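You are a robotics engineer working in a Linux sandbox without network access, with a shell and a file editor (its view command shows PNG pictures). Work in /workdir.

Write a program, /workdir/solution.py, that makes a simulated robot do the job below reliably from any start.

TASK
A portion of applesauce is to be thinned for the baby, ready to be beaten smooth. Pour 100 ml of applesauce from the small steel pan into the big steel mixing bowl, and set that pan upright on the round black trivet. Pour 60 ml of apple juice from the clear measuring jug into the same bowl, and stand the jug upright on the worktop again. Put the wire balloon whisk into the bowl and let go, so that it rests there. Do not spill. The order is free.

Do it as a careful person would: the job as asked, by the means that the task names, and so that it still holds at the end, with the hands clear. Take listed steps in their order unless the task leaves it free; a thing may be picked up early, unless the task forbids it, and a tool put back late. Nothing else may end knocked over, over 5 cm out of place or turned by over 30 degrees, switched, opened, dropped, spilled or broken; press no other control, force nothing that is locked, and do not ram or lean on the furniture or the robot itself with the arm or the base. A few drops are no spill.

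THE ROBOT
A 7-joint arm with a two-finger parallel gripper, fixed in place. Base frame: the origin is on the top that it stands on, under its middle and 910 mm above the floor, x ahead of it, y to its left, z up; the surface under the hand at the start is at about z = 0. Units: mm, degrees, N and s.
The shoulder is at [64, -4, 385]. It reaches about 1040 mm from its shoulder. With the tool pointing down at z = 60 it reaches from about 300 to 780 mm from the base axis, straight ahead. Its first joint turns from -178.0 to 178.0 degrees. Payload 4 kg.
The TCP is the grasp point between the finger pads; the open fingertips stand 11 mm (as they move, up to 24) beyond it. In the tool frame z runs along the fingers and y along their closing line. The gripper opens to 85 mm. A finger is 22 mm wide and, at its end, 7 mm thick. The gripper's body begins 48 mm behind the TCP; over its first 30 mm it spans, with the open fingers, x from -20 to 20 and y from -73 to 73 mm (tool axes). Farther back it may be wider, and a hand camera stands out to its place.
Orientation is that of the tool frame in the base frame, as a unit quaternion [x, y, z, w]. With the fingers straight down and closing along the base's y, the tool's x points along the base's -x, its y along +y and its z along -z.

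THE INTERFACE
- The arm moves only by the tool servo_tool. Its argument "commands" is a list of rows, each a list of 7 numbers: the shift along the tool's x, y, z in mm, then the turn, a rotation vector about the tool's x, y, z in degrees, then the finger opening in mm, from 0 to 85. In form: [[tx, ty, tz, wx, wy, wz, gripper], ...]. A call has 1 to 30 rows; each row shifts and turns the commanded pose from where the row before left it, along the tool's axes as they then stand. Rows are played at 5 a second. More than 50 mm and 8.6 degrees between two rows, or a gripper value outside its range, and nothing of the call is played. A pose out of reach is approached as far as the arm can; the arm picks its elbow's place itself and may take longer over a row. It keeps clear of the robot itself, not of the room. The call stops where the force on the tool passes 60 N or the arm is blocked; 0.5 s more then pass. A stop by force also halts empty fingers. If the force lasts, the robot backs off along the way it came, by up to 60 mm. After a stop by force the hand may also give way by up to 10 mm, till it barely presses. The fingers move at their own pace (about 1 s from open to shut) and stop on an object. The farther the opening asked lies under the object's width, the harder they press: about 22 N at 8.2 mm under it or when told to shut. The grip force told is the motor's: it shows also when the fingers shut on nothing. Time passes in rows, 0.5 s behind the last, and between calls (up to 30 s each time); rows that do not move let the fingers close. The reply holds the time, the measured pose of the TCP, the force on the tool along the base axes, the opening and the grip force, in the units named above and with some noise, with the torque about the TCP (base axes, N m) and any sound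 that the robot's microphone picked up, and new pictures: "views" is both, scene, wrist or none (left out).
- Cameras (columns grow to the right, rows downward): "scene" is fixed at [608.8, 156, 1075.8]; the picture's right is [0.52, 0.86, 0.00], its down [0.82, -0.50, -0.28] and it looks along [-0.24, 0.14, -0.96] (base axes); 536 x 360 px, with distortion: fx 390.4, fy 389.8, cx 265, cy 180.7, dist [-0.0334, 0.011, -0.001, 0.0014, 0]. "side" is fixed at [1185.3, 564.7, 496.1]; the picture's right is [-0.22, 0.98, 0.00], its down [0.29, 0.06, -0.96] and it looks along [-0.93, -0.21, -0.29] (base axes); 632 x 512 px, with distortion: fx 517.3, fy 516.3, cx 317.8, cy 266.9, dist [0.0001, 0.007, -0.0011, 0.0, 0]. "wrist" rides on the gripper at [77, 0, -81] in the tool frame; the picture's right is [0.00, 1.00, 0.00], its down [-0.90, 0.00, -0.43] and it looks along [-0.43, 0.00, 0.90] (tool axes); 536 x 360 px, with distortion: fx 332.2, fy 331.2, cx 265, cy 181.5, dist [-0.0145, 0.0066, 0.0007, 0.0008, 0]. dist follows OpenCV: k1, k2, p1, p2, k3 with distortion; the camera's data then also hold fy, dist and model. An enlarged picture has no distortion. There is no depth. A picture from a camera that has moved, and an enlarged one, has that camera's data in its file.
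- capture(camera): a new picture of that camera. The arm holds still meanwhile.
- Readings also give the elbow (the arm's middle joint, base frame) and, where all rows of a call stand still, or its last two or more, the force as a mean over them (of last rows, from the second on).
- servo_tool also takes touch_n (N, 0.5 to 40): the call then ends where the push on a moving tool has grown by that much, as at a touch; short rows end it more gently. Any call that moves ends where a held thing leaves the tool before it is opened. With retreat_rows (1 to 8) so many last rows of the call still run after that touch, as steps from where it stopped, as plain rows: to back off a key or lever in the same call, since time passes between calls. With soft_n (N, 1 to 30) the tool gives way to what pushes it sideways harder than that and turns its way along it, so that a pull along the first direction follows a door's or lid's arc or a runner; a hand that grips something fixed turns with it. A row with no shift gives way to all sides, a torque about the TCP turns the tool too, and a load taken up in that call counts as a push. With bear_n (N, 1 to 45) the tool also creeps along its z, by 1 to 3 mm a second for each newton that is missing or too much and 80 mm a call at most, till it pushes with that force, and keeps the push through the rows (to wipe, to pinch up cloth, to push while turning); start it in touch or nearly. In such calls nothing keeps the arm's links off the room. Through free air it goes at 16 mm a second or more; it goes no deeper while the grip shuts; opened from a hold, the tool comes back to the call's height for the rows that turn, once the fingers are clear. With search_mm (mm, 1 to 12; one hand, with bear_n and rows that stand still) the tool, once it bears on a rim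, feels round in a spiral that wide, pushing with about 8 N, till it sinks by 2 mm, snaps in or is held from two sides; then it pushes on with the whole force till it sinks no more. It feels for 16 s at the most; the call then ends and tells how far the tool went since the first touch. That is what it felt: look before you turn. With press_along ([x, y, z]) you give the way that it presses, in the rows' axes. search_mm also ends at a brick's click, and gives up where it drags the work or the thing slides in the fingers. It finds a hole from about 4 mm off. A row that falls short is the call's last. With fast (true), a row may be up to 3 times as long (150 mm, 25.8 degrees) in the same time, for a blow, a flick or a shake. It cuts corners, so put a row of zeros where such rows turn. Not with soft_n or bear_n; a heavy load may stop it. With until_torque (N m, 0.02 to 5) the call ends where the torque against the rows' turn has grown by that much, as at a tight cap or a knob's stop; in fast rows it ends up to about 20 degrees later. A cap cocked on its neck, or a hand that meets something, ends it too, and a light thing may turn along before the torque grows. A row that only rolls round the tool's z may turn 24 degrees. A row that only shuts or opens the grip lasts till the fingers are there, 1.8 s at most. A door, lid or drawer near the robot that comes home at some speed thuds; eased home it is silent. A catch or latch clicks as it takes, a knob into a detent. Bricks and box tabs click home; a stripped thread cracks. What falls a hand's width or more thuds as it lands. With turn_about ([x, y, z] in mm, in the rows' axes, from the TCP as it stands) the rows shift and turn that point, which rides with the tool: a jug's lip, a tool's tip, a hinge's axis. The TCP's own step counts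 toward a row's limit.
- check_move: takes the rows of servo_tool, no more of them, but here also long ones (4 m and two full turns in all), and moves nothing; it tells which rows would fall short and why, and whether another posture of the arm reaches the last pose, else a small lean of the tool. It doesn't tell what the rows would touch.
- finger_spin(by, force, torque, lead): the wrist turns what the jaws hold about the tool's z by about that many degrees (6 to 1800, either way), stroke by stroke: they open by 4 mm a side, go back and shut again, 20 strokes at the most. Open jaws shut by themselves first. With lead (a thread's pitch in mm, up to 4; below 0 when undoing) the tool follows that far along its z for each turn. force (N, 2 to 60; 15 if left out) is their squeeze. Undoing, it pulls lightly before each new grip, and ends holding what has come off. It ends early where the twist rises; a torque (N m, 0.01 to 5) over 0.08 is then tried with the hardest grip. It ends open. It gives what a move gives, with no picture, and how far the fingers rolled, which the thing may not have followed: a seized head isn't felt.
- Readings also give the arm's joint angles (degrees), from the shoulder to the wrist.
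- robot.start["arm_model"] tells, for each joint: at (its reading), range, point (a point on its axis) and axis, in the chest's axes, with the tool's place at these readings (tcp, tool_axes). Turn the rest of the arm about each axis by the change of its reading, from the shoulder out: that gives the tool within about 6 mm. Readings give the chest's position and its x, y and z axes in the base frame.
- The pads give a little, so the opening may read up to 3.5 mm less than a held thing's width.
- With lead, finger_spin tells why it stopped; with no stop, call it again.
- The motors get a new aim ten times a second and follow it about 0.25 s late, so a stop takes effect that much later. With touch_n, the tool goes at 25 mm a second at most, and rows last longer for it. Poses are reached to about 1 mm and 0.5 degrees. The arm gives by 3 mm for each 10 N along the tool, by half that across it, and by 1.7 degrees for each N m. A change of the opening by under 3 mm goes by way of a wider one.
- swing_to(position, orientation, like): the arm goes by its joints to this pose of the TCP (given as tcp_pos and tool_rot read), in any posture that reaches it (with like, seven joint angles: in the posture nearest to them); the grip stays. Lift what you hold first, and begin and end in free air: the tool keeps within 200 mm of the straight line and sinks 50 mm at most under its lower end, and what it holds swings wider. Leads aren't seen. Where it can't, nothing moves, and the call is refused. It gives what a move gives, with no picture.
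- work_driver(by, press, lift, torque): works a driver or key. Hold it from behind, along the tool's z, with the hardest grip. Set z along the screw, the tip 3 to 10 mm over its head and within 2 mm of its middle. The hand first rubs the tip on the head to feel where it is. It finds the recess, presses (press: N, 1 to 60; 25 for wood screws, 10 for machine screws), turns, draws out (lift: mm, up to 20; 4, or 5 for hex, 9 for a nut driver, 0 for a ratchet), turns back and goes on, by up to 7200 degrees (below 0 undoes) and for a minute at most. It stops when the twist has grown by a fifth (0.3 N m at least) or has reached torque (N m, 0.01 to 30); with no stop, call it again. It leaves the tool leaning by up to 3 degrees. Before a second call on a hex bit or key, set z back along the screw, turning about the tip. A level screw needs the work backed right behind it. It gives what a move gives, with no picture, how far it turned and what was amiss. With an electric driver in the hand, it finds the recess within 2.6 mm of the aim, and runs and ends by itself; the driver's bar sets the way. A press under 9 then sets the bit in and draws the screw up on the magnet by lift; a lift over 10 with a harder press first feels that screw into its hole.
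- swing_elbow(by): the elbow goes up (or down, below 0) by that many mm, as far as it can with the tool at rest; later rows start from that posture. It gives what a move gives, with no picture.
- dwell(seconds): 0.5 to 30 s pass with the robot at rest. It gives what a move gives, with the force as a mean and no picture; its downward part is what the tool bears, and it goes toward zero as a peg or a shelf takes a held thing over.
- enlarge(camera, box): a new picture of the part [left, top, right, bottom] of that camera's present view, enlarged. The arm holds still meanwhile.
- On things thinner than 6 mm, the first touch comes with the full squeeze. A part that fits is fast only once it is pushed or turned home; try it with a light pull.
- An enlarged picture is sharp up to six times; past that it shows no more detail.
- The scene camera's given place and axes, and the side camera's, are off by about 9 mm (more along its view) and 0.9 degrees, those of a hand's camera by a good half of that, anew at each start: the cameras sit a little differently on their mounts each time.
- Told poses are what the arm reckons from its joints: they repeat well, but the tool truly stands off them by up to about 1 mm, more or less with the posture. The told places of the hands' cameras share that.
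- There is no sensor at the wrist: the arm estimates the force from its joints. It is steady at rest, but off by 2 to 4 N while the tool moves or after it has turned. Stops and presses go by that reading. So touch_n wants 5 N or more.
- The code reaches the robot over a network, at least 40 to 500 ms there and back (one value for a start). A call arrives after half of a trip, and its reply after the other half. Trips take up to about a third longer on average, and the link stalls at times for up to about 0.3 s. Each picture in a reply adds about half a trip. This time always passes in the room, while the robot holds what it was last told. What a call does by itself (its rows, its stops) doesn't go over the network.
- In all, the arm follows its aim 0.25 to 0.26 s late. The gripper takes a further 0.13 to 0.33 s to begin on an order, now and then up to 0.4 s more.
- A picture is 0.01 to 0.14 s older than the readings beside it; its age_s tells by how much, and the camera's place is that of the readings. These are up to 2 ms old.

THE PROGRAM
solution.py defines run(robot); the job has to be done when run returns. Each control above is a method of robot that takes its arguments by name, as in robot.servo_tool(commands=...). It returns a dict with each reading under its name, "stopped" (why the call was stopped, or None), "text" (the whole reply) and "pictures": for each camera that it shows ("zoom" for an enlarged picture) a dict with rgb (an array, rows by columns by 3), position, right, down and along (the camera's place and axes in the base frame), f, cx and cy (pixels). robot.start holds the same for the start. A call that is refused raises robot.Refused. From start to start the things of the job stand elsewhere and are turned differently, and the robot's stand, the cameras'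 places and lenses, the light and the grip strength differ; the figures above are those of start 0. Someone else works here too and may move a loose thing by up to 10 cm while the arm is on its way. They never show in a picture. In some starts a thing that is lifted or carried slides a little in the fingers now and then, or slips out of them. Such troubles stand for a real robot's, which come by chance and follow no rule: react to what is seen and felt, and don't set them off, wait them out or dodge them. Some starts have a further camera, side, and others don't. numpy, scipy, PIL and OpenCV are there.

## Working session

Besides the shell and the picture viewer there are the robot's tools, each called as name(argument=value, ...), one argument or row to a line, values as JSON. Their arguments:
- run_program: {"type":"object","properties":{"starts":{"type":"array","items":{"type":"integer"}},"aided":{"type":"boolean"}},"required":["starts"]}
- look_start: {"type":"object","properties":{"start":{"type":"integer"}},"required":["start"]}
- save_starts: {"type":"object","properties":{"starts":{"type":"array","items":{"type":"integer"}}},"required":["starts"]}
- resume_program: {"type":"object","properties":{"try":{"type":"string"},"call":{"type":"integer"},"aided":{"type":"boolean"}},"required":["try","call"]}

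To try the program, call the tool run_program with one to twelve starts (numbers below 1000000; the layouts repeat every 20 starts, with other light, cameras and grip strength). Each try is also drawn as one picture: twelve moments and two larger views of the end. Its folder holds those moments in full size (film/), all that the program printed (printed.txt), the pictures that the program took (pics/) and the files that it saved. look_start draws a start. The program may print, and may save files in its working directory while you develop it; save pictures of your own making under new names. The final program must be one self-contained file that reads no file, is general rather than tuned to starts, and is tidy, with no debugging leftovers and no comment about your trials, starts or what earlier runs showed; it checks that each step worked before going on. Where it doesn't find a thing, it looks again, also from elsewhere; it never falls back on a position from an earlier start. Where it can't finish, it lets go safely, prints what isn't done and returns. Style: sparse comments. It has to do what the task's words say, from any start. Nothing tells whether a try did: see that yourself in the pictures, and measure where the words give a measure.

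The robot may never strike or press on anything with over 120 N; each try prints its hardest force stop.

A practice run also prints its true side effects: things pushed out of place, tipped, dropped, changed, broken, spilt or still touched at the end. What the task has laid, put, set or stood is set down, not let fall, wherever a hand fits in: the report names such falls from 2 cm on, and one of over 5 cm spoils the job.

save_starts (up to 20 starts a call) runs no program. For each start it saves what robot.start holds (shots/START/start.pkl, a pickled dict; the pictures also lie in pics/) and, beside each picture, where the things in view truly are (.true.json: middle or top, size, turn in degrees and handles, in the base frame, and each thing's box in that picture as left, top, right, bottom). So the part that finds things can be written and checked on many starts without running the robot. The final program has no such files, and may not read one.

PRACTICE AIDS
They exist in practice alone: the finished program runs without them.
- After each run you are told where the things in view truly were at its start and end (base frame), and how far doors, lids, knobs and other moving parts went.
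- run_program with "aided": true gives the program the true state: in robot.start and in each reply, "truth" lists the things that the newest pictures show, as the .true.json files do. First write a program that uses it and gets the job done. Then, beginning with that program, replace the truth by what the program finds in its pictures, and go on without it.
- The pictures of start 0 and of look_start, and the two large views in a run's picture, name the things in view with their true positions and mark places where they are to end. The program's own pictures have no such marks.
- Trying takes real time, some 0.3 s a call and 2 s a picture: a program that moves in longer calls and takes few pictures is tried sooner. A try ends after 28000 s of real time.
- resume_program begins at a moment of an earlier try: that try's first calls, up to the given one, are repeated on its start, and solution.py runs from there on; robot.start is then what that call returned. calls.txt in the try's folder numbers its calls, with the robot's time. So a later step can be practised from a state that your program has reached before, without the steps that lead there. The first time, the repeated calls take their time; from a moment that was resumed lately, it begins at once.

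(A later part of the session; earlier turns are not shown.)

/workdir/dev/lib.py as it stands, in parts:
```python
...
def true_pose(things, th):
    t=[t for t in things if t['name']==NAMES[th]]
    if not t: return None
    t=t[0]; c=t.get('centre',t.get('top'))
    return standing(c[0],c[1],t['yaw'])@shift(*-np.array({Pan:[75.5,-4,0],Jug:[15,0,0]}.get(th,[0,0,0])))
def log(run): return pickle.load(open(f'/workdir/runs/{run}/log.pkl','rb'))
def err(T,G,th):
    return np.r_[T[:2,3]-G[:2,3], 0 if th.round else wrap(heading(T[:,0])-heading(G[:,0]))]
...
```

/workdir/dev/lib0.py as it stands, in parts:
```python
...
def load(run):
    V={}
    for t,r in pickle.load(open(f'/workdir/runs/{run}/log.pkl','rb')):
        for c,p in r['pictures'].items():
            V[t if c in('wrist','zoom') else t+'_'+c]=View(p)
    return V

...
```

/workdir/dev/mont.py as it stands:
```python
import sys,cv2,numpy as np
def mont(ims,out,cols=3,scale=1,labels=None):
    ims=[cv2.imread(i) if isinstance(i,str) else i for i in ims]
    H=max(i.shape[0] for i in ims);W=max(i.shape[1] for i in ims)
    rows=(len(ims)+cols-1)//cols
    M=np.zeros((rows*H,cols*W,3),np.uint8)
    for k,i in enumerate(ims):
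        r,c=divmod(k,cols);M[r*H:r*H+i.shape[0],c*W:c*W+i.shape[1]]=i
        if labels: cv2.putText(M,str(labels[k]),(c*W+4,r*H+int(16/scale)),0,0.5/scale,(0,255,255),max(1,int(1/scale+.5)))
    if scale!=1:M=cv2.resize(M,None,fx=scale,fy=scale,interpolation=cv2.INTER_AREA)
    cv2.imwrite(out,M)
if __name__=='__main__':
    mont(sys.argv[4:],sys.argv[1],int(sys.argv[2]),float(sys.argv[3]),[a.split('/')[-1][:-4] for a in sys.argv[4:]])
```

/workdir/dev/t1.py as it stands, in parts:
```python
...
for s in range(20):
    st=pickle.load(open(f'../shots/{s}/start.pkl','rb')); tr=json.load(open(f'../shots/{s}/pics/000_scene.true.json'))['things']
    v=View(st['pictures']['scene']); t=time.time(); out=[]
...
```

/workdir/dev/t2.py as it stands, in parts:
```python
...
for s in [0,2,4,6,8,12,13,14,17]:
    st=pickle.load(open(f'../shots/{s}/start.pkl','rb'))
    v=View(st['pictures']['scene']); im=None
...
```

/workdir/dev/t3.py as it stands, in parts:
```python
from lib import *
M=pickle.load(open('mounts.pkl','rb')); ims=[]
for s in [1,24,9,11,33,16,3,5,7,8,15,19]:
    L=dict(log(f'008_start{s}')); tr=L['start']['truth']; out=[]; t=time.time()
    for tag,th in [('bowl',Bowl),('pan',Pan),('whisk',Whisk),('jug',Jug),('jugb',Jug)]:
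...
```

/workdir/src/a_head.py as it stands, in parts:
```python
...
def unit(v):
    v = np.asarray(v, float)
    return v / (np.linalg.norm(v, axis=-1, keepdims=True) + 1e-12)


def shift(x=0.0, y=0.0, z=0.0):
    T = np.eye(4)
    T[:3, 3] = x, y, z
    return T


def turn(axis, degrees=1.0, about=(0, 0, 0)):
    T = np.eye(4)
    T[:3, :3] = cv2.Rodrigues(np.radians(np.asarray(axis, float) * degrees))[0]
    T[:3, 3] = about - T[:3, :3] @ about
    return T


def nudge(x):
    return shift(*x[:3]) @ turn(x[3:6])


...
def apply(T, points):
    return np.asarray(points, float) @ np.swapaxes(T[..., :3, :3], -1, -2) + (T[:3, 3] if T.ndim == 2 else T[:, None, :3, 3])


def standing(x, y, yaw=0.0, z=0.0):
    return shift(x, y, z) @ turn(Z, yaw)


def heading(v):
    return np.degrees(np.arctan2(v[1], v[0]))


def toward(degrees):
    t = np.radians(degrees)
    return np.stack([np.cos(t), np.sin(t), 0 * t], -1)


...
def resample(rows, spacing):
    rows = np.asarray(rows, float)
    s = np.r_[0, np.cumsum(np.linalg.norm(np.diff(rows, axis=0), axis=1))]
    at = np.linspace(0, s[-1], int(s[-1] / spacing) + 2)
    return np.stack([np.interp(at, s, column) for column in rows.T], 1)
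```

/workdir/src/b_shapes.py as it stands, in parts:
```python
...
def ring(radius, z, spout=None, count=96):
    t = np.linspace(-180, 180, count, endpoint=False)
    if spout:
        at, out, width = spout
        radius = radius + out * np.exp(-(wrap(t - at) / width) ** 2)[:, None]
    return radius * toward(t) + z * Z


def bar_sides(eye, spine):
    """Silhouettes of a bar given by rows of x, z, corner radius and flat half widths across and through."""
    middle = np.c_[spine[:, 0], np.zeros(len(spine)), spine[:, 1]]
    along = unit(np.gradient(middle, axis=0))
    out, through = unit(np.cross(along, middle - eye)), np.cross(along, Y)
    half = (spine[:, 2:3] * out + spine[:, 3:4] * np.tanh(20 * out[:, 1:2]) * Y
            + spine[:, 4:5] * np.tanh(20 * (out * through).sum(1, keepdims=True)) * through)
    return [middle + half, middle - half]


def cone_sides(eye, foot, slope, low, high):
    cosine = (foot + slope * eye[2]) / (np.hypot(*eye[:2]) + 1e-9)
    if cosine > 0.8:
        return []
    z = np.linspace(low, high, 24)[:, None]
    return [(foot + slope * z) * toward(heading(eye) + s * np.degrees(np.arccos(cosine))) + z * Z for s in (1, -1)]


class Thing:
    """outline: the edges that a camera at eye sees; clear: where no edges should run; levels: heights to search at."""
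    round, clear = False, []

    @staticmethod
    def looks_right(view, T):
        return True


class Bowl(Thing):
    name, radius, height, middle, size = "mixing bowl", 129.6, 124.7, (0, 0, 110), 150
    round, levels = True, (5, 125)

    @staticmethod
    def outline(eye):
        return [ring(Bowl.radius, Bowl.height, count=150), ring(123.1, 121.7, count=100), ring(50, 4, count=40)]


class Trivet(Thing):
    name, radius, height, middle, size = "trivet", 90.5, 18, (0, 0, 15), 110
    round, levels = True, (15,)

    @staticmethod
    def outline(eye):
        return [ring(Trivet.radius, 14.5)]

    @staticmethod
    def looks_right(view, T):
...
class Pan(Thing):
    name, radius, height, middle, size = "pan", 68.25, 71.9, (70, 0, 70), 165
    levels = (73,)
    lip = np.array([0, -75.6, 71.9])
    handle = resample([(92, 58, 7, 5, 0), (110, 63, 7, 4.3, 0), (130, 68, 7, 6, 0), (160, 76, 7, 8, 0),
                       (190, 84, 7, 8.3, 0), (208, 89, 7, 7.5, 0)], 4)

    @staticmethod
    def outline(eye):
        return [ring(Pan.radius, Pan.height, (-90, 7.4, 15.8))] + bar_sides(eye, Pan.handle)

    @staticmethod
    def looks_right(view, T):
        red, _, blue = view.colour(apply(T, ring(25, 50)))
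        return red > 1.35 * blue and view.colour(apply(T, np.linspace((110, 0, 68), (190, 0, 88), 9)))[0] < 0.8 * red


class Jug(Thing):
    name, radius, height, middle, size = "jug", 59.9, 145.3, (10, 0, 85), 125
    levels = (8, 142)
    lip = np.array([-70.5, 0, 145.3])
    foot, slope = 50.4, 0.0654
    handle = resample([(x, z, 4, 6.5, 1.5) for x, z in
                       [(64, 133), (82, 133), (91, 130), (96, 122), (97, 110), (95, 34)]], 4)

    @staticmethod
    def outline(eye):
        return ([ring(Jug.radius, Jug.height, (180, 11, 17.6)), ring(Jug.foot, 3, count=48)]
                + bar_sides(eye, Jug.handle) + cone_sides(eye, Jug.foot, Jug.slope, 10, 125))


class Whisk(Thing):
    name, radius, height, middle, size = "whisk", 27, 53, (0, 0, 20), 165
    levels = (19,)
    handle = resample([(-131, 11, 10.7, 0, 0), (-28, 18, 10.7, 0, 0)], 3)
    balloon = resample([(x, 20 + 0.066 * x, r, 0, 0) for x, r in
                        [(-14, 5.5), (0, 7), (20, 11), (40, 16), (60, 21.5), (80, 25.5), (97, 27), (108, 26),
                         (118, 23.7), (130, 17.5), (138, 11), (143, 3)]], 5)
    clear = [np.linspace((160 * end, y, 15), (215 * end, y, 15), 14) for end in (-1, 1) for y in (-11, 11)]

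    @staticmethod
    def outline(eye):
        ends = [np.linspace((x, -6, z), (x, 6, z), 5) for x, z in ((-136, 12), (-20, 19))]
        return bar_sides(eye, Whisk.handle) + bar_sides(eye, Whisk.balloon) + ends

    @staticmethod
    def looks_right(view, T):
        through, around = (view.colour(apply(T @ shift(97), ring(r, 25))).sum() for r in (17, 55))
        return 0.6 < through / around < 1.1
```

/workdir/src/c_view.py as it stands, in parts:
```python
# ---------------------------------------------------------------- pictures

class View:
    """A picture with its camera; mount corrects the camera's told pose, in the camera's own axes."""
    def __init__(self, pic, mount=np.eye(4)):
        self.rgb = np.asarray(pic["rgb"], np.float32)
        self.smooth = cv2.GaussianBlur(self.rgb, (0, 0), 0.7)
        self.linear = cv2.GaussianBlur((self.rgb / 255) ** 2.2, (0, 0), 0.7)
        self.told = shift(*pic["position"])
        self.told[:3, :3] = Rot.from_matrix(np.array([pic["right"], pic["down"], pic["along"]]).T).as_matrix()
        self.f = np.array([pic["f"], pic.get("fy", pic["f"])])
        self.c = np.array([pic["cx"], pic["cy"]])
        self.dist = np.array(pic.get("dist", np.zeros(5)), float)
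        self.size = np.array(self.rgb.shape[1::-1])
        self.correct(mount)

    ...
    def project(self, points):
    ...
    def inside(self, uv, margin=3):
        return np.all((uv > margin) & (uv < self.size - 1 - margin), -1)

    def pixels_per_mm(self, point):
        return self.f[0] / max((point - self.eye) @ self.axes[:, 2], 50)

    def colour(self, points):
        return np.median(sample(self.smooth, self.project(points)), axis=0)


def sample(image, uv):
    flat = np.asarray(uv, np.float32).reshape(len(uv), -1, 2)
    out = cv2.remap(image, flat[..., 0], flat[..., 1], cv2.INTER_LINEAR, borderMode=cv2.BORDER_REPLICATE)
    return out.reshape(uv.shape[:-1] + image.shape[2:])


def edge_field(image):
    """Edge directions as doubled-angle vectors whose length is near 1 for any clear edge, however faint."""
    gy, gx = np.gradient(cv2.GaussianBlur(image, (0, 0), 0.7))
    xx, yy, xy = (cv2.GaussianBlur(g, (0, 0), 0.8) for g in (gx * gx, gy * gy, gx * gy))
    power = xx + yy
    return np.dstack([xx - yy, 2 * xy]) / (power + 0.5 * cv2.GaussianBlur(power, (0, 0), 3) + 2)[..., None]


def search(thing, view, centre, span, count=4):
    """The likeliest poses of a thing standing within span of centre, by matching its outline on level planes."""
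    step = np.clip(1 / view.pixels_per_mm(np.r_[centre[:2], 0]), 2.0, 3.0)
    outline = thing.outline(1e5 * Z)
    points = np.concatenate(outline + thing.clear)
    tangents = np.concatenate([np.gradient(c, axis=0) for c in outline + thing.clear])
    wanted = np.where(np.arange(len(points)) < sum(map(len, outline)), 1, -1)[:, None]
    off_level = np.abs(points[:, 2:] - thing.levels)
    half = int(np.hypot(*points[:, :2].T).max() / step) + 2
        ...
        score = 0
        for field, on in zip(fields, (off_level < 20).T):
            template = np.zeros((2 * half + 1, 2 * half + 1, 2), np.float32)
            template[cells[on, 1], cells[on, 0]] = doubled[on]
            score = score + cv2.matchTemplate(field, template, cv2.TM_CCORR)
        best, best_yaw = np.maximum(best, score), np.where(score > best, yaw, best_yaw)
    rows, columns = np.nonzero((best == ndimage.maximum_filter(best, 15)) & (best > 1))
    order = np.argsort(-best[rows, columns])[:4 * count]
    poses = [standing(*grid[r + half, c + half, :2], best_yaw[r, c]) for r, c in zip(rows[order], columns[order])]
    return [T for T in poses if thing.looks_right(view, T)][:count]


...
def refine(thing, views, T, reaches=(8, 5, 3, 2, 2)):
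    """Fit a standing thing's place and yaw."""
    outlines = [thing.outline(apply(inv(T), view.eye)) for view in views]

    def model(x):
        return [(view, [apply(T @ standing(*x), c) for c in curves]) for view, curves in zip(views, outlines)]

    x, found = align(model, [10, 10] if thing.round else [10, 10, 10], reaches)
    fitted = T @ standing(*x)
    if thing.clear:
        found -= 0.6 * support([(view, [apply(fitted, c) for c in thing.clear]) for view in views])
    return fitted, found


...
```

View /workdir/tmp/a.png

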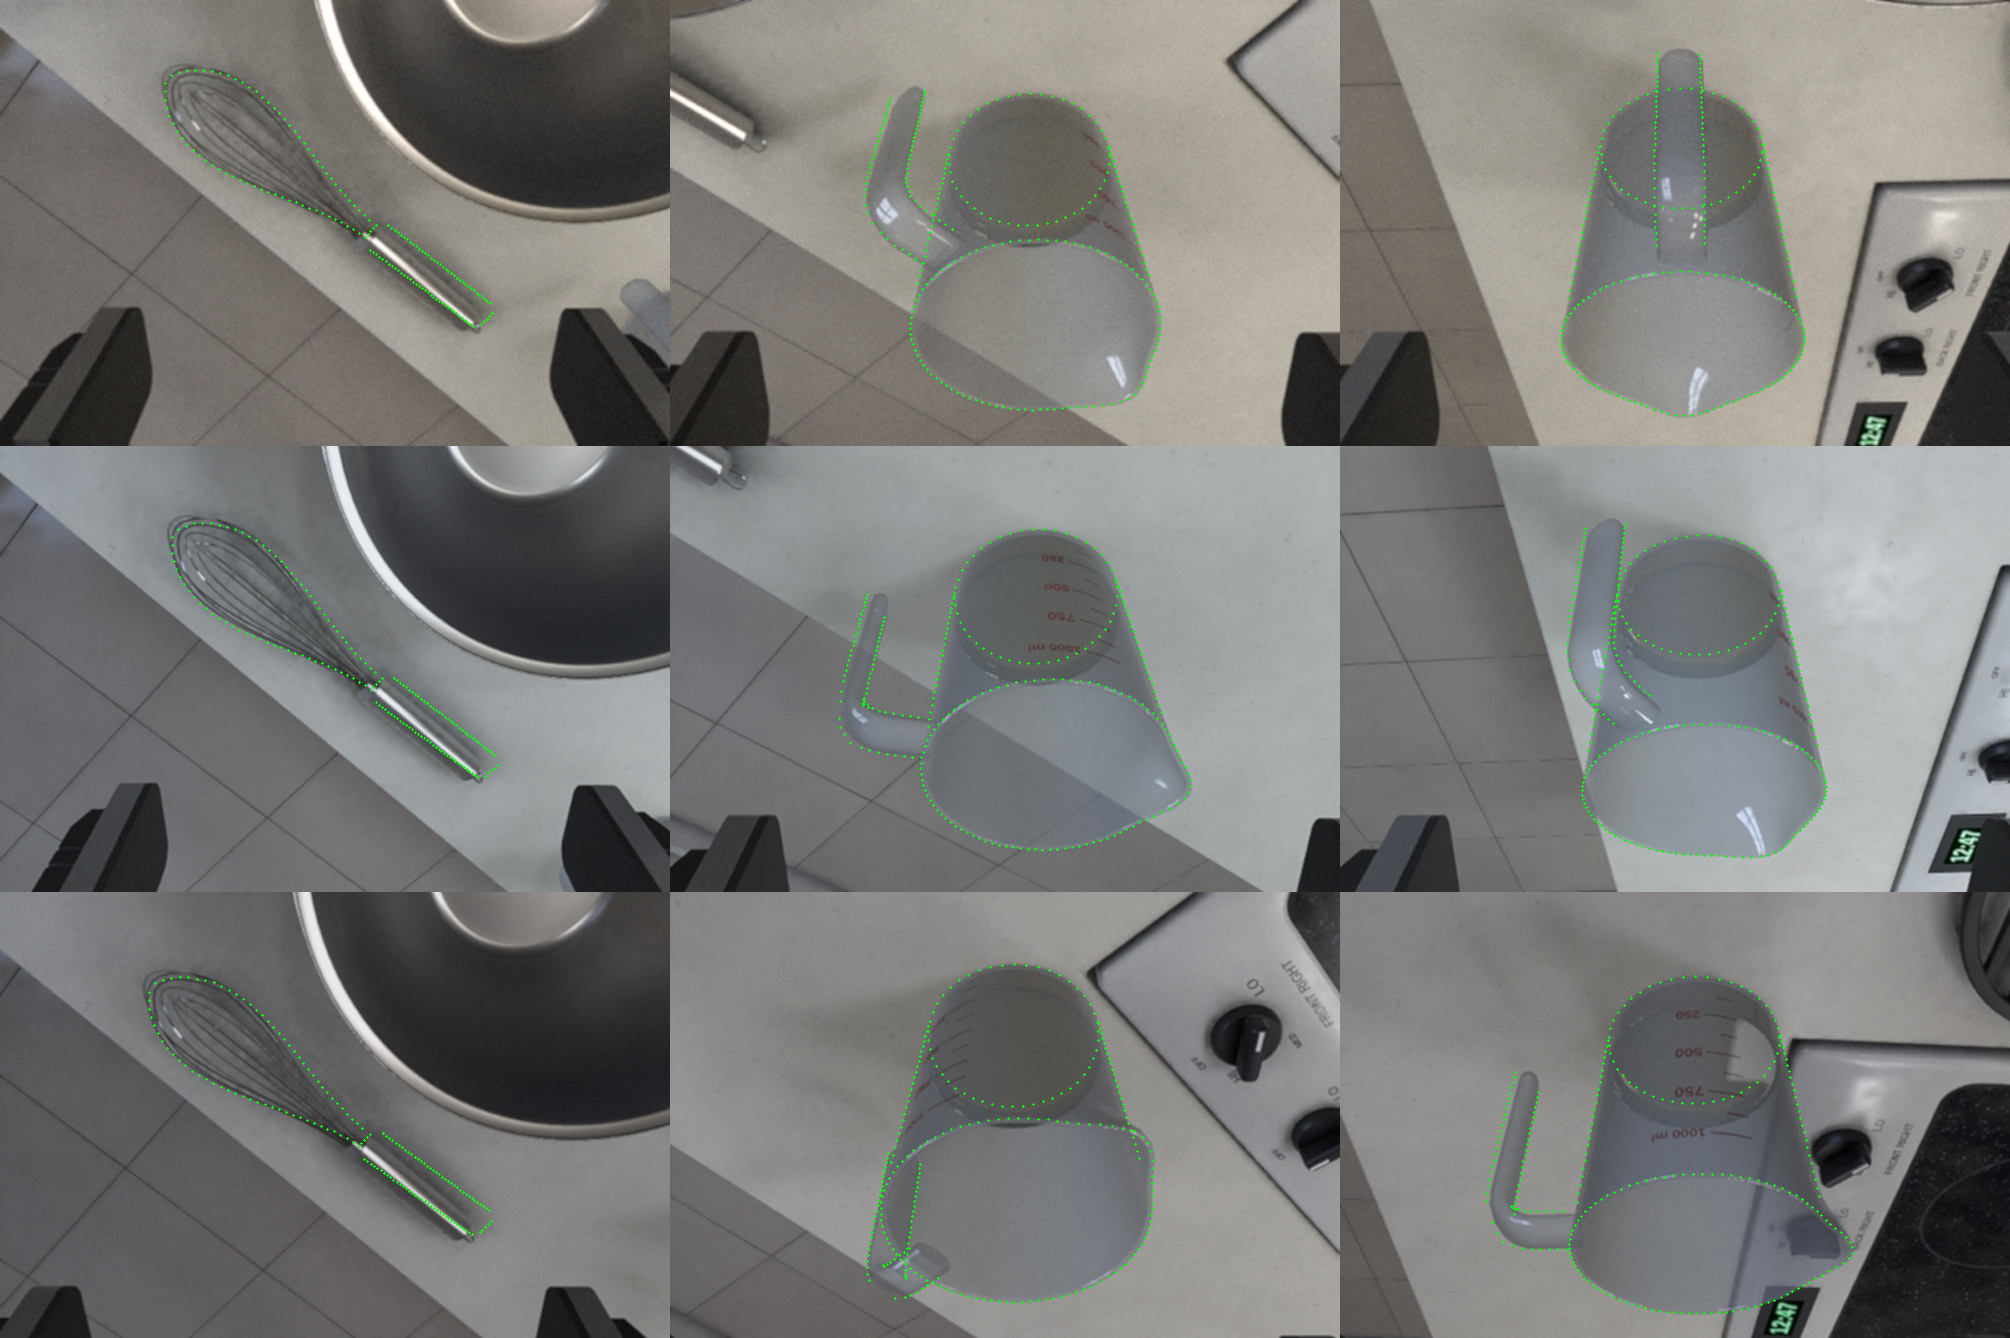

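```bash
cd /workdir/src; python3 - <<'E'
s=open('b_shapes.py').read()
a=s.index('def bar_sides'); b=s.index('def cone_sides')
s=s[:a]+'''def bar_sides(eye, spine):
    """Silhouettes of a bar with an oval section, given by rows of x, z, half width and half thickness."""
    middle = np.c_[spine[:, 0], np.zeros(len(spine)), spine[:, 1]]
    along = unit(np.gradient(middle, axis=0))
    out = unit(np.cross(along, middle - eye))
    wide, thick = spine[:, 2:3] * Y, spine[:, 3:4] * np.cross(along, Y)
    share = unit(np.c_[(out * wide).sum(1), (out * thick).sum(1)])
    half = share[:, :1] * wide + share[:, 1:] * thick
    return [middle + half, middle - half]


'''+s[b:]
s=s.replace('''[(92, 58, 7, 5, 0), (110, 63, 7, 4.3, 0), (130, 68, 7, 6, 0), (160, 76, 7, 8, 0),
                       (190, 84, 7, 8.3, 0), (208, 89, 7, 7.5, 0)]''','''[(92, 58, 12, 9), (110, 63, 11.3, 9), (130, 68, 13, 9), (160, 76, 15, 9),
                       (190, 84, 15.3, 9), (208, 89, 14.5, 8)]''')
s=s.replace('''[(x, z, 4, 6.5, 1.5) for x, z in
                       [(64, 133), (82, 133), (91, 130), (96, 122), (97, 110), (95, 34)]]''','''[(x, z, 11, 6) for x, z in
                       [(64, 133), (82, 133), (91, 130), (96, 122), (97, 110), (95, 34)]]''')
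a=s.index('class Whisk')
s=s[:a]+'''class Whisk(Thing):
    name, radius, height, middle, size = "whisk", 27, 53, (0, 0, 20), 165
    levels = (19,)
    handle = resample([(-133, 11, 10.7, 10.7), (-24, 18, 10.7, 10.7)], 6)
    balloon = resample([(x, 20 + 0.066 * x, r, r) for x, r in
                        [(-16, 5), (0, 7), (20, 11), (40, 16), (60, 21.5), (80, 25.5), (97, 27), (108, 26),
                         (118, 23.7), (130, 17.5), (138, 11), (143, 3)]], 5)
    clear = ([np.linspace((158 * end, y, 15), (215 * end, y, 15), 14) for end in (-1, 1) for y in (-11, 0, 11)]
             + bar_sides(1e5 * Z, np.r_[handle, balloon] + (0, 0, 11, 11)))

    @staticmethod
    def outline(eye):
        parts = [(Whisk.handle, 0.25), (Whisk.handle, 0.8), (Whisk.balloon, 0.55), (Whisk.balloon, 0.8), (Whisk.balloon, 1)]
        return [side for spine, k in parts for side in bar_sides(eye, spine * (1, 1, k, k))]

    @staticmethod
    def looks_right(view, T):
        through, around = (view.colour(apply(T @ shift(97), ring(r, 25))).sum() for r in (17, 55))
        return 0.6 < through / around < 1.1


'''
open('b_shapes.py','w').write(s)
E
cd ../dev; cat > t7.py <<'E'
from lib import *
import lib,inspect
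src=open('../src/c_view.py').read(); src=src[src.index('def search'):src.index('Edges =')]
src=src.replace("poses = [standing(*grid[r + half, c + half, :2], best_yaw[r, c])","poses = [(standing(*grid[r + half, c + half, :2], best_yaw[r, c]),best[r,c]/(wanted>0).sum())").replace("looks_right(view, T)","looks_right(view, T[0])").replace('def search','def search2')
exec(src)
M=pickle.load(open('mounts.pkl','rb')); th=Whisk
def rep(v,G,c,span):
    print(' | '.join(f"{err(T,G,th).round()} {sc:.2f} -> {err(r[0],G,th).round()} {r[1]:.2f}" for T,sc in search2(th,v,c,span,3) for r in [refine(th,[v],T,(3,2))]))
for s in [1,24,9,11,33,16,3,5,7,8,15,19]:
    L=dict(log(f'008_start{s}')); v=View(L['whisk']['pictures']['wrist'],nudge(M[s])); G=true_pose(L['whisk']['truth'],th)
    rep(v,G,G[:2,3]+[41,31],170)
for s in range(20):
    st=pickle.load(open(f'../shots/{s}/start.pkl','rb')); tr=json.load(open(f'../shots/{s}/pics/000_scene.true.json'))['things']
    rep(View(st['pictures']['scene']),true_pose(tr,th),np.array([350,350]),500)
E
python3 t7.py
```

```text
[ 3. -3. -1.] 0.41 -> [ 2. -2. -1.] 0.65 | [205. -77.  76.] 0.34 -> [211. -78.  76.] 0.23 | [-55.  -3. 158.] 0.31 -> [-54.   3. 157.] 0.20
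[  19.  -17. -165.] 0.36 -> [  17.  -16. -165.] 0.41 | [-61. -13. 160.] 0.30 -> [-62. -15. 160.] 0.23 | [139. -29.   9.] 0.28 -> [139. -31.   8.] 0.26
[211. -75.  91.] 0.37 -> [217. -75.  92.] 0.29 | [  23.  -23. -165.] 0.35 -> [  22.  -24. -166.] 0.35 | [ 7. -3. -1.] 0.35 -> [ 6. -2. -1.] 0.46
[ 1.  3. -2.] 0.39 -> [ 1.  1. -2.] 0.58 | [187. -73.  87.] 0.37 -> [180. -73.  88.] 0.23 | [ 19. 135.  -7.] 0.27 -> [ 20. 136.  -8.] 0.16
[  19.  -23. -165.] 0.37 -> [  18.  -23. -166.] 0.41 | [ 3. 21. -2.] 0.33 -> [ 2. 21. -1.] 0.49 | [-59. -17. 161.] 0.31 -> [-58. -18. 161.] 0.22
[209. -57. 103.] 0.36 -> [215. -55. 103.] 0.23 | [207. -73.  91.] 0.36 -> [208. -73.  92.] 0.25 | [  19.  -21. -165.] 0.35 -> [  18.  -20. -166.] 0.39
[211. -75.  93.] 0.44 -> [207. -74.  93.] 0.31 | [  19.  -25. -165.] 0.38 -> [  18.  -23. -166.] 0.37 | [209.  41.  85.] 0.33 -> [209.  42.  85.] 0.33
[  17.  -21. -165.] 0.35 -> [  16.  -19. -166.] 0.43 | [211. -73. -95.] 0.35 -> [213. -74. -95.] 0.27 | [ 3. -3.  1.] 0.34 -> [ 3. -1.  1.] 0.40
[  19.  -23. -165.] 0.36 -> [  18.  -21. -165.] 0.39 | [ 3. -3.  1.] 0.35 -> [ 3. -0.  1.] 0.44 | [ 3. 19. -1.] 0.35 -> [ 3. 19. -1.] 0.42
[193. -75.  94.] 0.40 -> [195. -76.  94.] 0.26 | [ 3. -1. -1.] 0.36 -> [ 3. -2. -1.] 0.51 | [ 3. 19. -2.] 0.35 -> [ 2. 16. -2.] 0.49
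[   9.  -29. -170.] 0.39 -> [   9.  -26. -170.] 0.40 | [-13.  -5. 177.] 0.36 -> [-13.  -2. 177.] 0.35 | [185. -93.  93.] 0.35 -> [190. -93.  93.] 0.21
[211. -73.  94.] 0.37 -> [203. -75.  94.] 0.24 | [193. -73.  93.] 0.36 -> [191. -74.  92.] 0.23 | [  21.  -23. -165.] 0.36 -> [  20.  -24. -165.] 0.42
[-456.  330.  -85.] 0.42 -> [-458.  327.  -87.] 0.37 | [  10.   -7. -174.] 0.38 -> [   8.   -9. -174.] 0.46 | [-416.  131.  177.] 0.36 -> [-416.  124.  176.] 0.46
[-363. -422.  -15.] 0.40 -> [-362. -411.  -16.] 0.42 | [-495.  316.  -96.] 0.40 -> [-489.  315.  -96.] 0.38 | [-504. -209.  125.] 0.38 -> [-498. -202.  124.] 0.38
[-518.  311.  -82.] 0.38 -> [-538.  306.  -83.] 0.24 | [  30.  -15. -176.] 0.38 -> [  30.  -21. -176.] 0.48 | [-483.  308.  -85.] 0.37 -> [-483.  304.  -87.] 0.27
[-216.  430.   -6.] 0.41 -> [-217.  431.   -6.] 0.47 | [ 110.  388. -171.] 0.39 -> [ 110.  387. -172.] 0.43 | [ 87. 152.   9.] 0.38 -> [ 85. 158.  10.] 0.36
[-417.  296.  -93.] 0.39 -> [-419.  295.  -93.] 0.49 | [-466. -132.  -64.] 0.37 -> [-465. -132.  -64.] 0.60 | [-445.   93.  179.] 0.37 -> [-447.   90.  178.] 0.24
[  -1.    2. -174.] 0.41 -> [  -1.   -4. -173.] 0.49 | [-379.  302.  -95.] 0.38 -> [-393.  302.  -95.] 0.49 | [-442.  290. -107.] 0.37 -> [-435.  292. -105.] 0.32
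[-444.  303.  -86.] 0.41 -> [-439.  300.  -88.] 0.31 | [  11.  -22. -175.] 0.40 -> [   9.  -25. -175.] 0.38 | [-396.  298.  -94.] 0.39 -> [-404.  298.  -93.] 0.48
[ 218. -523.   44.] 0.41 -> [ 224. -529.   45.] 0.57 | [-481. -130.  108.] 0.39 -> [-476. -128.  107.] 0.44 | [-439.  107.  178.] 0.36 -> [-440.  105.  177.] 0.36
[   6.  -22. -175.] 0.42 -> [   5.  -25. -175.] 0.43 | [  59. -620.  176.] 0.40 -> [  59. -632.  177.] 0.36 | [ 56. 152.   7.] 0.39 -> [ 56. 152.   8.] 0.40
[-628. -517.  131.] 0.44 -> [-615. -506.  129.] 0.48 | [-658.  419.  -93.] 0.38 -> [-681.  419.  -95.] 0.30 | [ 218. -460.  -97.] 0.36 -> [ 212. -457.  -98.] 0.52
[-397.  319. -107.] 0.41 -> [-403.  319. -107.] 0.41 | [-392. -426.  -19.] 0.39 -> [-394. -433.  -20.] 0.31 | [  12.    2. -174.] 0.38 -> [  11.    3. -176.] 0.47
[  21.  -23. -176.] 0.41 -> [  21.  -28. -177.] 0.50 | [-411. -413.   -9.] 0.40 -> [-413. -415.  -11.] 0.36 | [-612. -401.  -68.] 0.39 -> [-609. -402.  -69.] 0.34
[-364. -522.   -9.] 0.43 -> [-364. -518.   -8.] 0.47 | [-469. -285.  -82.] 0.41 -> [-491. -286.  -83.] 0.41 | [-370.  297.  -95.] 0.40 -> [-384.  300.  -95.] 0.46
[-130.  269. -162.] 0.38 -> [-126.  264. -161.] 0.49 | [-280. -316.   38.] 0.38 -> [-283. -313.   39.] 0.43 | [-397.  305.  -89.] 0.37 -> [-400.  306.  -88.] 0.34
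[-239.  428.   -6.] 0.38 -> [-239.  424.   -5.] 0.36 | [  13.  -30. -175.] 0.36 -> [  13.  -34. -174.] 0.45 | [-658.  281.  -94.] 0.36 -> [-669.  282.  -93.] 0.38
[-467. -542.  -38.] 0.40 -> [-467. -543.  -38.] 0.58 | [-497. -221.  108.] 0.39 -> [-493. -219.  107.] 0.53 | [-401.  223.  -93.] 0.39 -> [-404.  224.  -94.] 0.48
[-619. -249.  -99.] 0.39 -> [-611. -250. -100.] 0.38 | [-481. -111.  -66.] 0.37 -> [-483. -110.  -66.] 0.54 | [  20.    3. -176.] 0.37 -> [  17.    1. -177.] 0.46
[-411.  316.  -92.] 0.41 -> [-412.  317.  -93.] 0.48 | [-464. -115.  -63.] 0.37 -> [-465. -114.  -65.] 0.61 | [-377. -314.   10.] 0.37 -> [-377. -311.   10.] 0.33
[-475.  340.  -87.] 0.41 -> [-485.  338.  -88.] 0.31 | [  33.   14. -174.] 0.39 -> [  31.   11. -175.] 0.53 | [-101.   86. -112.] 0.37 -> [ -97.   86. -112.] 0.38
[-385.  300.  -96.] 0.47 -> [-383.  301.  -96.] 0.49 | [-472. -170.  -70.] 0.40 -> [-471. -171.  -70.] 0.45 | [ 205. -559.  -96.] 0.37 -> [ 199. -557.  -97.] 0.49
```

```bash
cd /workdir/src; python3 - <<'E'
s=open('b_shapes.py').read()
a=s.index('class Thing'); b=s.index('class Bowl')
s=s[:a]+'''class Thing:
    """A kind of thing, known by the outline that it shows; levels are the heights at which that is sought."""
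    round, sure = False, 0.5

    @staticmethod
    def field(image):
        """Edge directions as doubled-angle vectors, of length near 1 for any clear edge, however faint."""
        gy, gx = np.gradient(blur(image, 0.7))
        xx, yy, xy = (blur(g, 0.8) for g in (gx * gx, gy * gy, gx * gy))
        return np.dstack([xx - yy, 2 * xy]) / (xx + yy + 0.5 * blur(xx + yy, 3) + 2)[..., None]

    @classmethod
    def pattern(cls):
        curves = cls.outline(1e5 * Z)
        tangents = np.concatenate([np.gradient(c, axis=0) for c in curves])
        return np.concatenate(curves), -toward(2 * heading(tangents.T))[:, :2] / len(tangents)

    @classmethod
    def confirm(cls, view, T, score):
        return refine(cls, [view], T, (4, 3, 2))

    @staticmethod
    def looks_right(view, T):
        return True


'''+s[b:]
a=s.index('class Whisk')
s=s[:a]+'''class Whisk(Thing):
    """Wires and glints make no steady outline, so the whisk is known as a patch of fine detail on plain ground."""
    name, radius, height, middle, size = "whisk", 27, 53, (0, 0, 20), 165
    levels, sure = (19,), 0.4
    profile = np.array([(-143, 3), (-136, 10), (-26, 10.7), (-18, 5), (0, 7), (20, 11), (40, 16), (60, 21.5),
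                        (80, 25.5), (97, 27), (108, 26), (118, 23.7), (130, 17.5), (138, 11), (144, 2)])

    @staticmethod
    def field(image):
        image = np.log(image + 30)
        detail = blur((blur(image, 0.6) - blur(image, 1.2)) ** 2, 0.9)
        return (detail / (detail + 0.3 * blur(detail, 3) + 3 * np.median(detail) + 1e-5))[..., None]

    @classmethod
    def pattern(cls):
        x, y = np.meshgrid(np.arange(-200, 201.0), np.arange(-50, 51.0))
        body = np.abs(y) < np.interp(x, *cls.profile.T, left=-1, right=-1)
        away = ndimage.distance_transform_edt(~body, sampling=(1, 0.6))
        around = (away > 3) & (away < 20)
        used = body | around
        return np.stack([x, y, 19 + 0 * x], -1)[used], (body / body.sum() - around / around.sum())[used, None]

    @classmethod
    def confirm(cls, view, T, score):
        return T, score

    @staticmethod
    def looks_right(view, T):
        through, around = (view.colour(apply(T @ shift(97), ring(r, 25))).sum() for r in (17, 55))
        return 0.6 < through / around < 1.1


'''
open('b_shapes.py','w').write(s)
s=open('c_view.py').read()
a=s.index('def edge_field'); b=s.index('Edges = ')
s=s[:a]+'''def blur(image, sigma):
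    return cv2.GaussianBlur(image, (0, 0), sigma)


def level_grid(centre, cells, step, z=0.0):
    axis = np.arange(-cells, cells + 1) * step
    return np.stack(np.meshgrid(axis + centre[0], axis + centre[1], z), -1)[:, :, 0]


def locate(thing, view, centre, span, count=3):
    """Poses of a thing standing within span of centre, with how well each fits, best first."""
    step = np.clip(1 / view.pixels_per_mm(np.r_[centre[:2], 0]), 2.0, 3.0)
    points, values = thing.pattern()
    half = int(np.hypot(*points[:, :2].T).max() / step) + 2
    grid = level_grid(centre, int(span / step) + half, step)
    layers = []
    for z in thing.levels:
        uv = view.project(grid + z * Z)
        field = thing.field(sample(view.rgb.mean(2), uv)) * view.inside(uv)[..., None]
        layers.append((field.astype(np.float32), np.abs(points[:, 2] - z) < 20))
    best, best_yaw = -np.inf, 0
    for yaw in [0] if thing.round else np.arange(0, 360, np.degrees(2.5 / half)):
        cells = np.rint(apply(turn(Z, yaw), points) / step).astype(int) + half
        score = 0
        for field, on in layers:
            template = np.zeros((2 * half + 1, 2 * half + 1, field.shape[2]), np.float32)
            np.add.at(template, (cells[on, 1], cells[on, 0]), values[on])
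            score = score + cv2.matchTemplate(field, template, cv2.TM_CCORR)
        best, best_yaw = np.maximum(best, score), np.where(score > best, yaw, best_yaw)
    peaks = np.argwhere((best == ndimage.maximum_filter(best, 15)) & (best > 0.03))
    found = [(standing(*grid[r + half, c + half, :2], best_yaw[r, c]), best[r, c])
             for r, c in sorted(peaks, key=lambda peak: -best[tuple(peak)])[:4 * count]]
    found = [(T, score) for T, score in found if thing.looks_right(view, T)][:count]
    return sorted((thing.confirm(view, T, score) for T, score in found), key=lambda item: -item[1])


'''+s[b:]
s=s[:s.index('    fitted = T @ standing(*x)')]+'''    return T @ standing(*x), found


'''
s=s.replace("cv2.GaussianBlur(self.rgb, (0, 0), 0.7)","blur(self.rgb, 0.7)").replace("cv2.GaussianBlur((self.rgb / 255) ** 2.2, (0, 0), 0.7)","blur((self.rgb / 255) ** 2.2, 0.7)")
open('c_view.py','w').write(s)
E
cd ../dev; cat > t7.py <<'E'
from lib import *
M=pickle.load(open('mounts.pkl','rb')); th=Whisk
def rep(v,G,c,span):
    t=time.time()
    print(' | '.join(f"{err(T,G,th).round()} {sc:.2f}" for T,sc in locate(th,v,c,span,3)),round(time.time()-t,1))
for s in [1,24,9,11,33,16,3,5,7,8,15,19]:
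    L=dict(log(f'008_start{s}')); v=View(L['whisk']['pictures']['wrist'],nudge(M[s])); G=true_pose(L['whisk']['truth'],th)
    rep(v,G,G[:2,3]+[41,31],170)
for s in range(20):
    st=pickle.load(open(f'../shots/{s}/start.pkl','rb')); tr=json.load(open(f'../shots/{s}/pics/000_scene.true.json'))['things']
    rep(View(st['pictures']['scene']),true_pose(tr,th),np.array([350,350]),500)
E
python3 t7.py
```

```text
[-3. -1.  0.] 0.42 | [-115.  157.   46.] 0.30 | [-61.  -9. 152.] 0.28 1.9
[-1.  1.  2.] 0.43 | [-43. -15.  24.] 0.25 | [-115.  125. -112.] 0.24 1.9
[1. 1. 1.] 0.45 | [-39. -19.  23.] 0.30 | [   7. -139. -176.] 0.29 1.9
[-3. -1.  1.] 0.40 | [ 21.  -5. -10.] 0.31 | [  19. -139. -179.] 0.28 1.5
[-1. -1.  2.] 0.43 | [-41. -13.  23.] 0.27 | [ -17.  169. -173.] 0.26 1.9
[-1. -3.  2.] 0.46 | [-41. -15.  24.] 0.28 | [  51.  201. -179.] 0.27 1.9
[-1. -3.  2.] 0.44 | [207. -75.  92.] 0.31 | [-41. -19.  23.] 0.30 2.3
[-1. -3.  2.] 0.45 | [-43. -15.  24.] 0.29 | [   5. -139. -176.] 0.24 1.8
[-1. -3.  2.] 0.43 | [-41. -15.  23.] 0.28 | [ -13.  187. -175.] 0.28 1.9
[-1. -1.  2.] 0.47 | [-43. -15.  24.] 0.29 | [ 53. 201. 179.] 0.26 1.9
[-1. -3.  2.] 0.35 | [  15. -139. -175.] 0.34 | [ 17. 197.  -4.] 0.28 1.7
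[ 1. -1.  1.] 0.47 | [-41. -15.  24.] 0.31 | [ 135. -131.    1.] 0.28 1.6
[-13.   8.   1.] 0.50 | [  50. -504.    1.] 0.45 | [ 59. 413.   3.] 0.37 0.7
[ -3. -17.  -1.] 0.45 | [  63. -545.  -10.] 0.36 | [-216.  427.  -12.] 0.35 0.7
[10. -1.  1.] 0.54 | [ 71. 345.   1.] 0.42 | [  68.  429. -179.] 0.42 0.7
[ 17. -14.   1.] 0.44 | [ 107.  430. -171.] 0.40 | [ 81. 430. 176.] 0.40 0.7
[-4. -3.  2.] 0.45 | [  42.  428. -180.] 0.40 | [-570.  392.  176.] 0.38 1.7
[-19.  -7.   0.] 0.45 | [  44. -529.  179.] 0.39 | [-235.  419.   -2.] 0.36 0.6
[-8. -8.  3.] 0.51 | [312. 407.  90.] 0.40 | [  51.   90. -180.] 0.38 0.8
[ 2. -1.  2.] 0.41 | [ 56. 401.   0.] 0.38 | [-220.  407.    2.] 0.38 1.0
[-14.  -2.   1.] 0.45 | [  59. -620.  176.] 0.38 | [-233.  380.   -1.] 0.35 1.1
[ 56. 257. 179.] 0.43 | [-7. 11.  2.] 0.41 | [  56. -130.    0.] 0.37 1.0
[-11.  18.   2.] 0.42 | [  38. -382.  168.] 0.39 | [ 46. 277. -10.] 0.38 2.1
[ 33. 439.  -4.] 0.42 | [ 33. 283.  -2.] 0.42 | [  27. -419.  175.] 0.41 1.0
[-4. -3.  2.] 0.42 | [-436. -279.   90.] 0.37 | [ 53. 378. 179.] 0.35 1.0
[-7. -4.  0.] 0.51 | [-613. -394.  -87.] 0.39 | [ 62. 266.   5.] 0.36 1.0
[-10. -19.   1.] 0.47 | [  55. -421.  180.] 0.37 | [ 50. 392.   1.] 0.37 1.0
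[ 37. 346. 179.] 0.38 | [-248.  331.    2.] 0.37 | [ 34. 190.  -2.] 0.35 1.0
[ 2. 15.  2.] 0.47 | [ 59. 225. 179.] 0.41 | [ 191. -213.  -92.] 0.36 0.9
[-464. -112.  -66.] 0.38 | [-12.  12.   2.] 0.34 | [-425.  314.  -93.] 0.33 2.0
[13. 14.  1.] 0.47 | [ 80. 424.   1.] 0.46 | [ 80. 368.   1.] 0.44 1.0
[-15. -12.   2.] 0.43 | [-472. -276.  -85.] 0.41 | [-387.  300.  -95.] 0.38 1.9
```

```bash
cd /workdir/src; python3 - <<'E'
s=open('b_shapes.py').read()
a=s.index('    @classmethod\n    def pattern(cls):\n        x, y'); b=s.index('    @staticmethod\n    def looks_right(view, T):\n        through')
s=s[:a]+'''    @classmethod
    def patches(cls, step):
        x, y = np.meshgrid(np.arange(-200, 201.0, step), np.arange(-60, 61.0, step))
        body = np.abs(y) < np.interp(x, *cls.profile.T, left=-1, right=-1)
        away = ndimage.distance_transform_edt(~body, sampling=(step, 0.5 * step))
        return np.stack([x, y, 19 + 0 * x], -1), body, (away > 4) & (away < 20)

    @classmethod
    def pattern(cls):
        points, body, around = cls.patches(1)
        against = around * (1 + 4 * (np.abs(points[..., 1]) < 10))
        return points[body | around], (body / body.sum() - against / against.sum())[body | around, None]

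    @classmethod
    def confirm(cls, view, T, score):
        points, body, around = cls.patches(2)
        x, y, _ = np.moveaxis(points, -1, 0)
        detail = cls.field(sample(view.rgb.mean(2), view.project(apply(T, points))))
        parts = [x < -80, np.abs(x + 50) < 30, np.abs(x - 10) < 30] + [(x > 60) & (np.abs(y - k) < 8) for k in (-17, 0, 17)]
        ends = [detail[around & (k * x > 150) & (np.abs(y) < 14)].mean() for k in (-1, 1)]
        return T, score + min(detail[body & part].mean() for part in parts) - np.mean(ends)

'''+s[b:]
open('b_shapes.py','w').write(s)
E
cd ../dev; python3 t7.py
```

```text
[-1. -3.  2.] 1.09 | [-61.  -7. 151.] 0.55 | [-107.  151.   45.] 0.49 1.9
[-1.  1.  1.] 0.96 | [-51.  -7. 155.] 0.33 | [-117.  119. -118.] 0.19 1.9
[ 1. -1.  1.] 1.10 | [ 29. -15. -16.] 0.52 | [-41. -13.  23.] 0.31 3.0
[-3. -1.  0.] 0.95 | [ 21.  -5. -11.] 0.60 | [  23. -139. -179.] 0.32 1.9
[-1. -1.  1.] 0.94 | [-41. -11.  23.] 0.30 | [  25. -139. -164.] 0.29 2.0
[-1. -1.  3.] 1.04 | [ 27. -17. -16.] 0.50 | [-41. -13.  24.] 0.29 1.7
[-1. -3.  1.] 1.09 | [ 27. -17. -14.] 0.52 | [-43. -15.  23.] 0.33 1.3
[-1. -3.  1.] 1.04 | [-109.  109. -124.] 0.33 | [-45. -13.  23.] 0.29 1.4
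[-1. -3.  1.] 1.01 | [-113.  123. -122.] 0.34 | [-41. -11.  23.] 0.30 1.7
[-1. -3.  1.] 1.08 | [  25. -139. -164.] 0.38 | [-43. -15.  23.] 0.30 1.4
[-1. -3.  1.] 0.94 | [  11. -139. -171.] 0.50 | [ 17. 201.  -4.] 0.21 1.5
[ 1. -3.  1.] 1.11 | [  27. -137. -164.] 0.38 | [-41. -15.  23.] 0.32 1.8
[-13.   8.   1.] 1.07 | [-468.  336.  -83.] 0.60 | [  53. -510.  176.] 0.30 0.8
[ -3. -20.  -0.] 0.97 | [-291. -122. -114.] 0.58 | [ 180. -338. -105.] 0.45 1.2
[10. -1.  1.] 1.14 | [-520. -191.  -98.] 0.89 | [-659. -286.   97.] 0.48 1.1
[ 17. -17.   2.] 0.97 | [ 79. 430. 173.] 0.48 | [ 110.  430. -170.] 0.35 1.3
[-4. -3.  3.] 1.04 | [-570.  389.  176.] 0.67 | [-453. -124.  -67.] 0.50 2.1
[-19. -10.   1.] 0.89 | [-637. -211.  -72.] 0.65 | [-229.  419.  174.] 0.32 0.6
[-8. -8.  2.] 1.11 | [-306.  110.  -90.] 0.82 | [-452.  309.  -84.] 0.42 0.8
[ 2. -1.  3.] 0.78 | [-580.  359.  -59.] 0.55 | [-217.  407.    3.] 0.49 0.9
[-14.  -8.   2.] 0.92 | [-314.  105.  -95.] 0.84 | [-343.   79.  154.] 0.69 0.9
[-7. 11.  1.] 0.80 | [ 59. 290.   5.] 0.47 | [ 56. 254. 176.] 0.21 0.9
[-14.  20.   1.] 1.00 | [-304.  116. -103.] 0.78 | [  98.  -39. -101.] 0.65 1.7
[-9. -5. -1.] 0.95 | [-573. -167. -103.] 0.83 | [ 165. -329.  -94.] 0.34 0.7
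[-628. -195.  -59.] 0.75 | [-4. -3.  3.] 0.71 | [-334.  -27.  -27.] 0.56 0.7
[-4. -4.  1.] 1.10 | [-553. -193.  -95.] 0.77 | [-622. -394.  -86.] 0.44 0.6
[-10. -19.   1.] 0.91 | [-633. -155.  133.] 0.43 | [ 177. -322.  -90.] 0.33 0.8
[13. -2.  3.] 0.58 | [-245.  331.    3.] 0.49 | [-692.  292. -129.] 0.20 0.7
[ 2. 15.  3.] 0.93 | [-568. -138.  104.] 0.55 | [ 62. 222. 176.] 0.13 0.6
[-12.  12.   2.] 0.72 | [-250.  428. -177.] 0.49 | [-451. -107.  -66.] 0.30 2.0
[13. 14.  2.] 1.06 | [-537. -176.  -99.] 0.83 | [ 86. 430.   4.] 0.24 1.2
[-15. -12.   2.] 0.99 | [-472. -276.  -84.] 0.61 | [-385.  300.  -94.] 0.53 1.5
```

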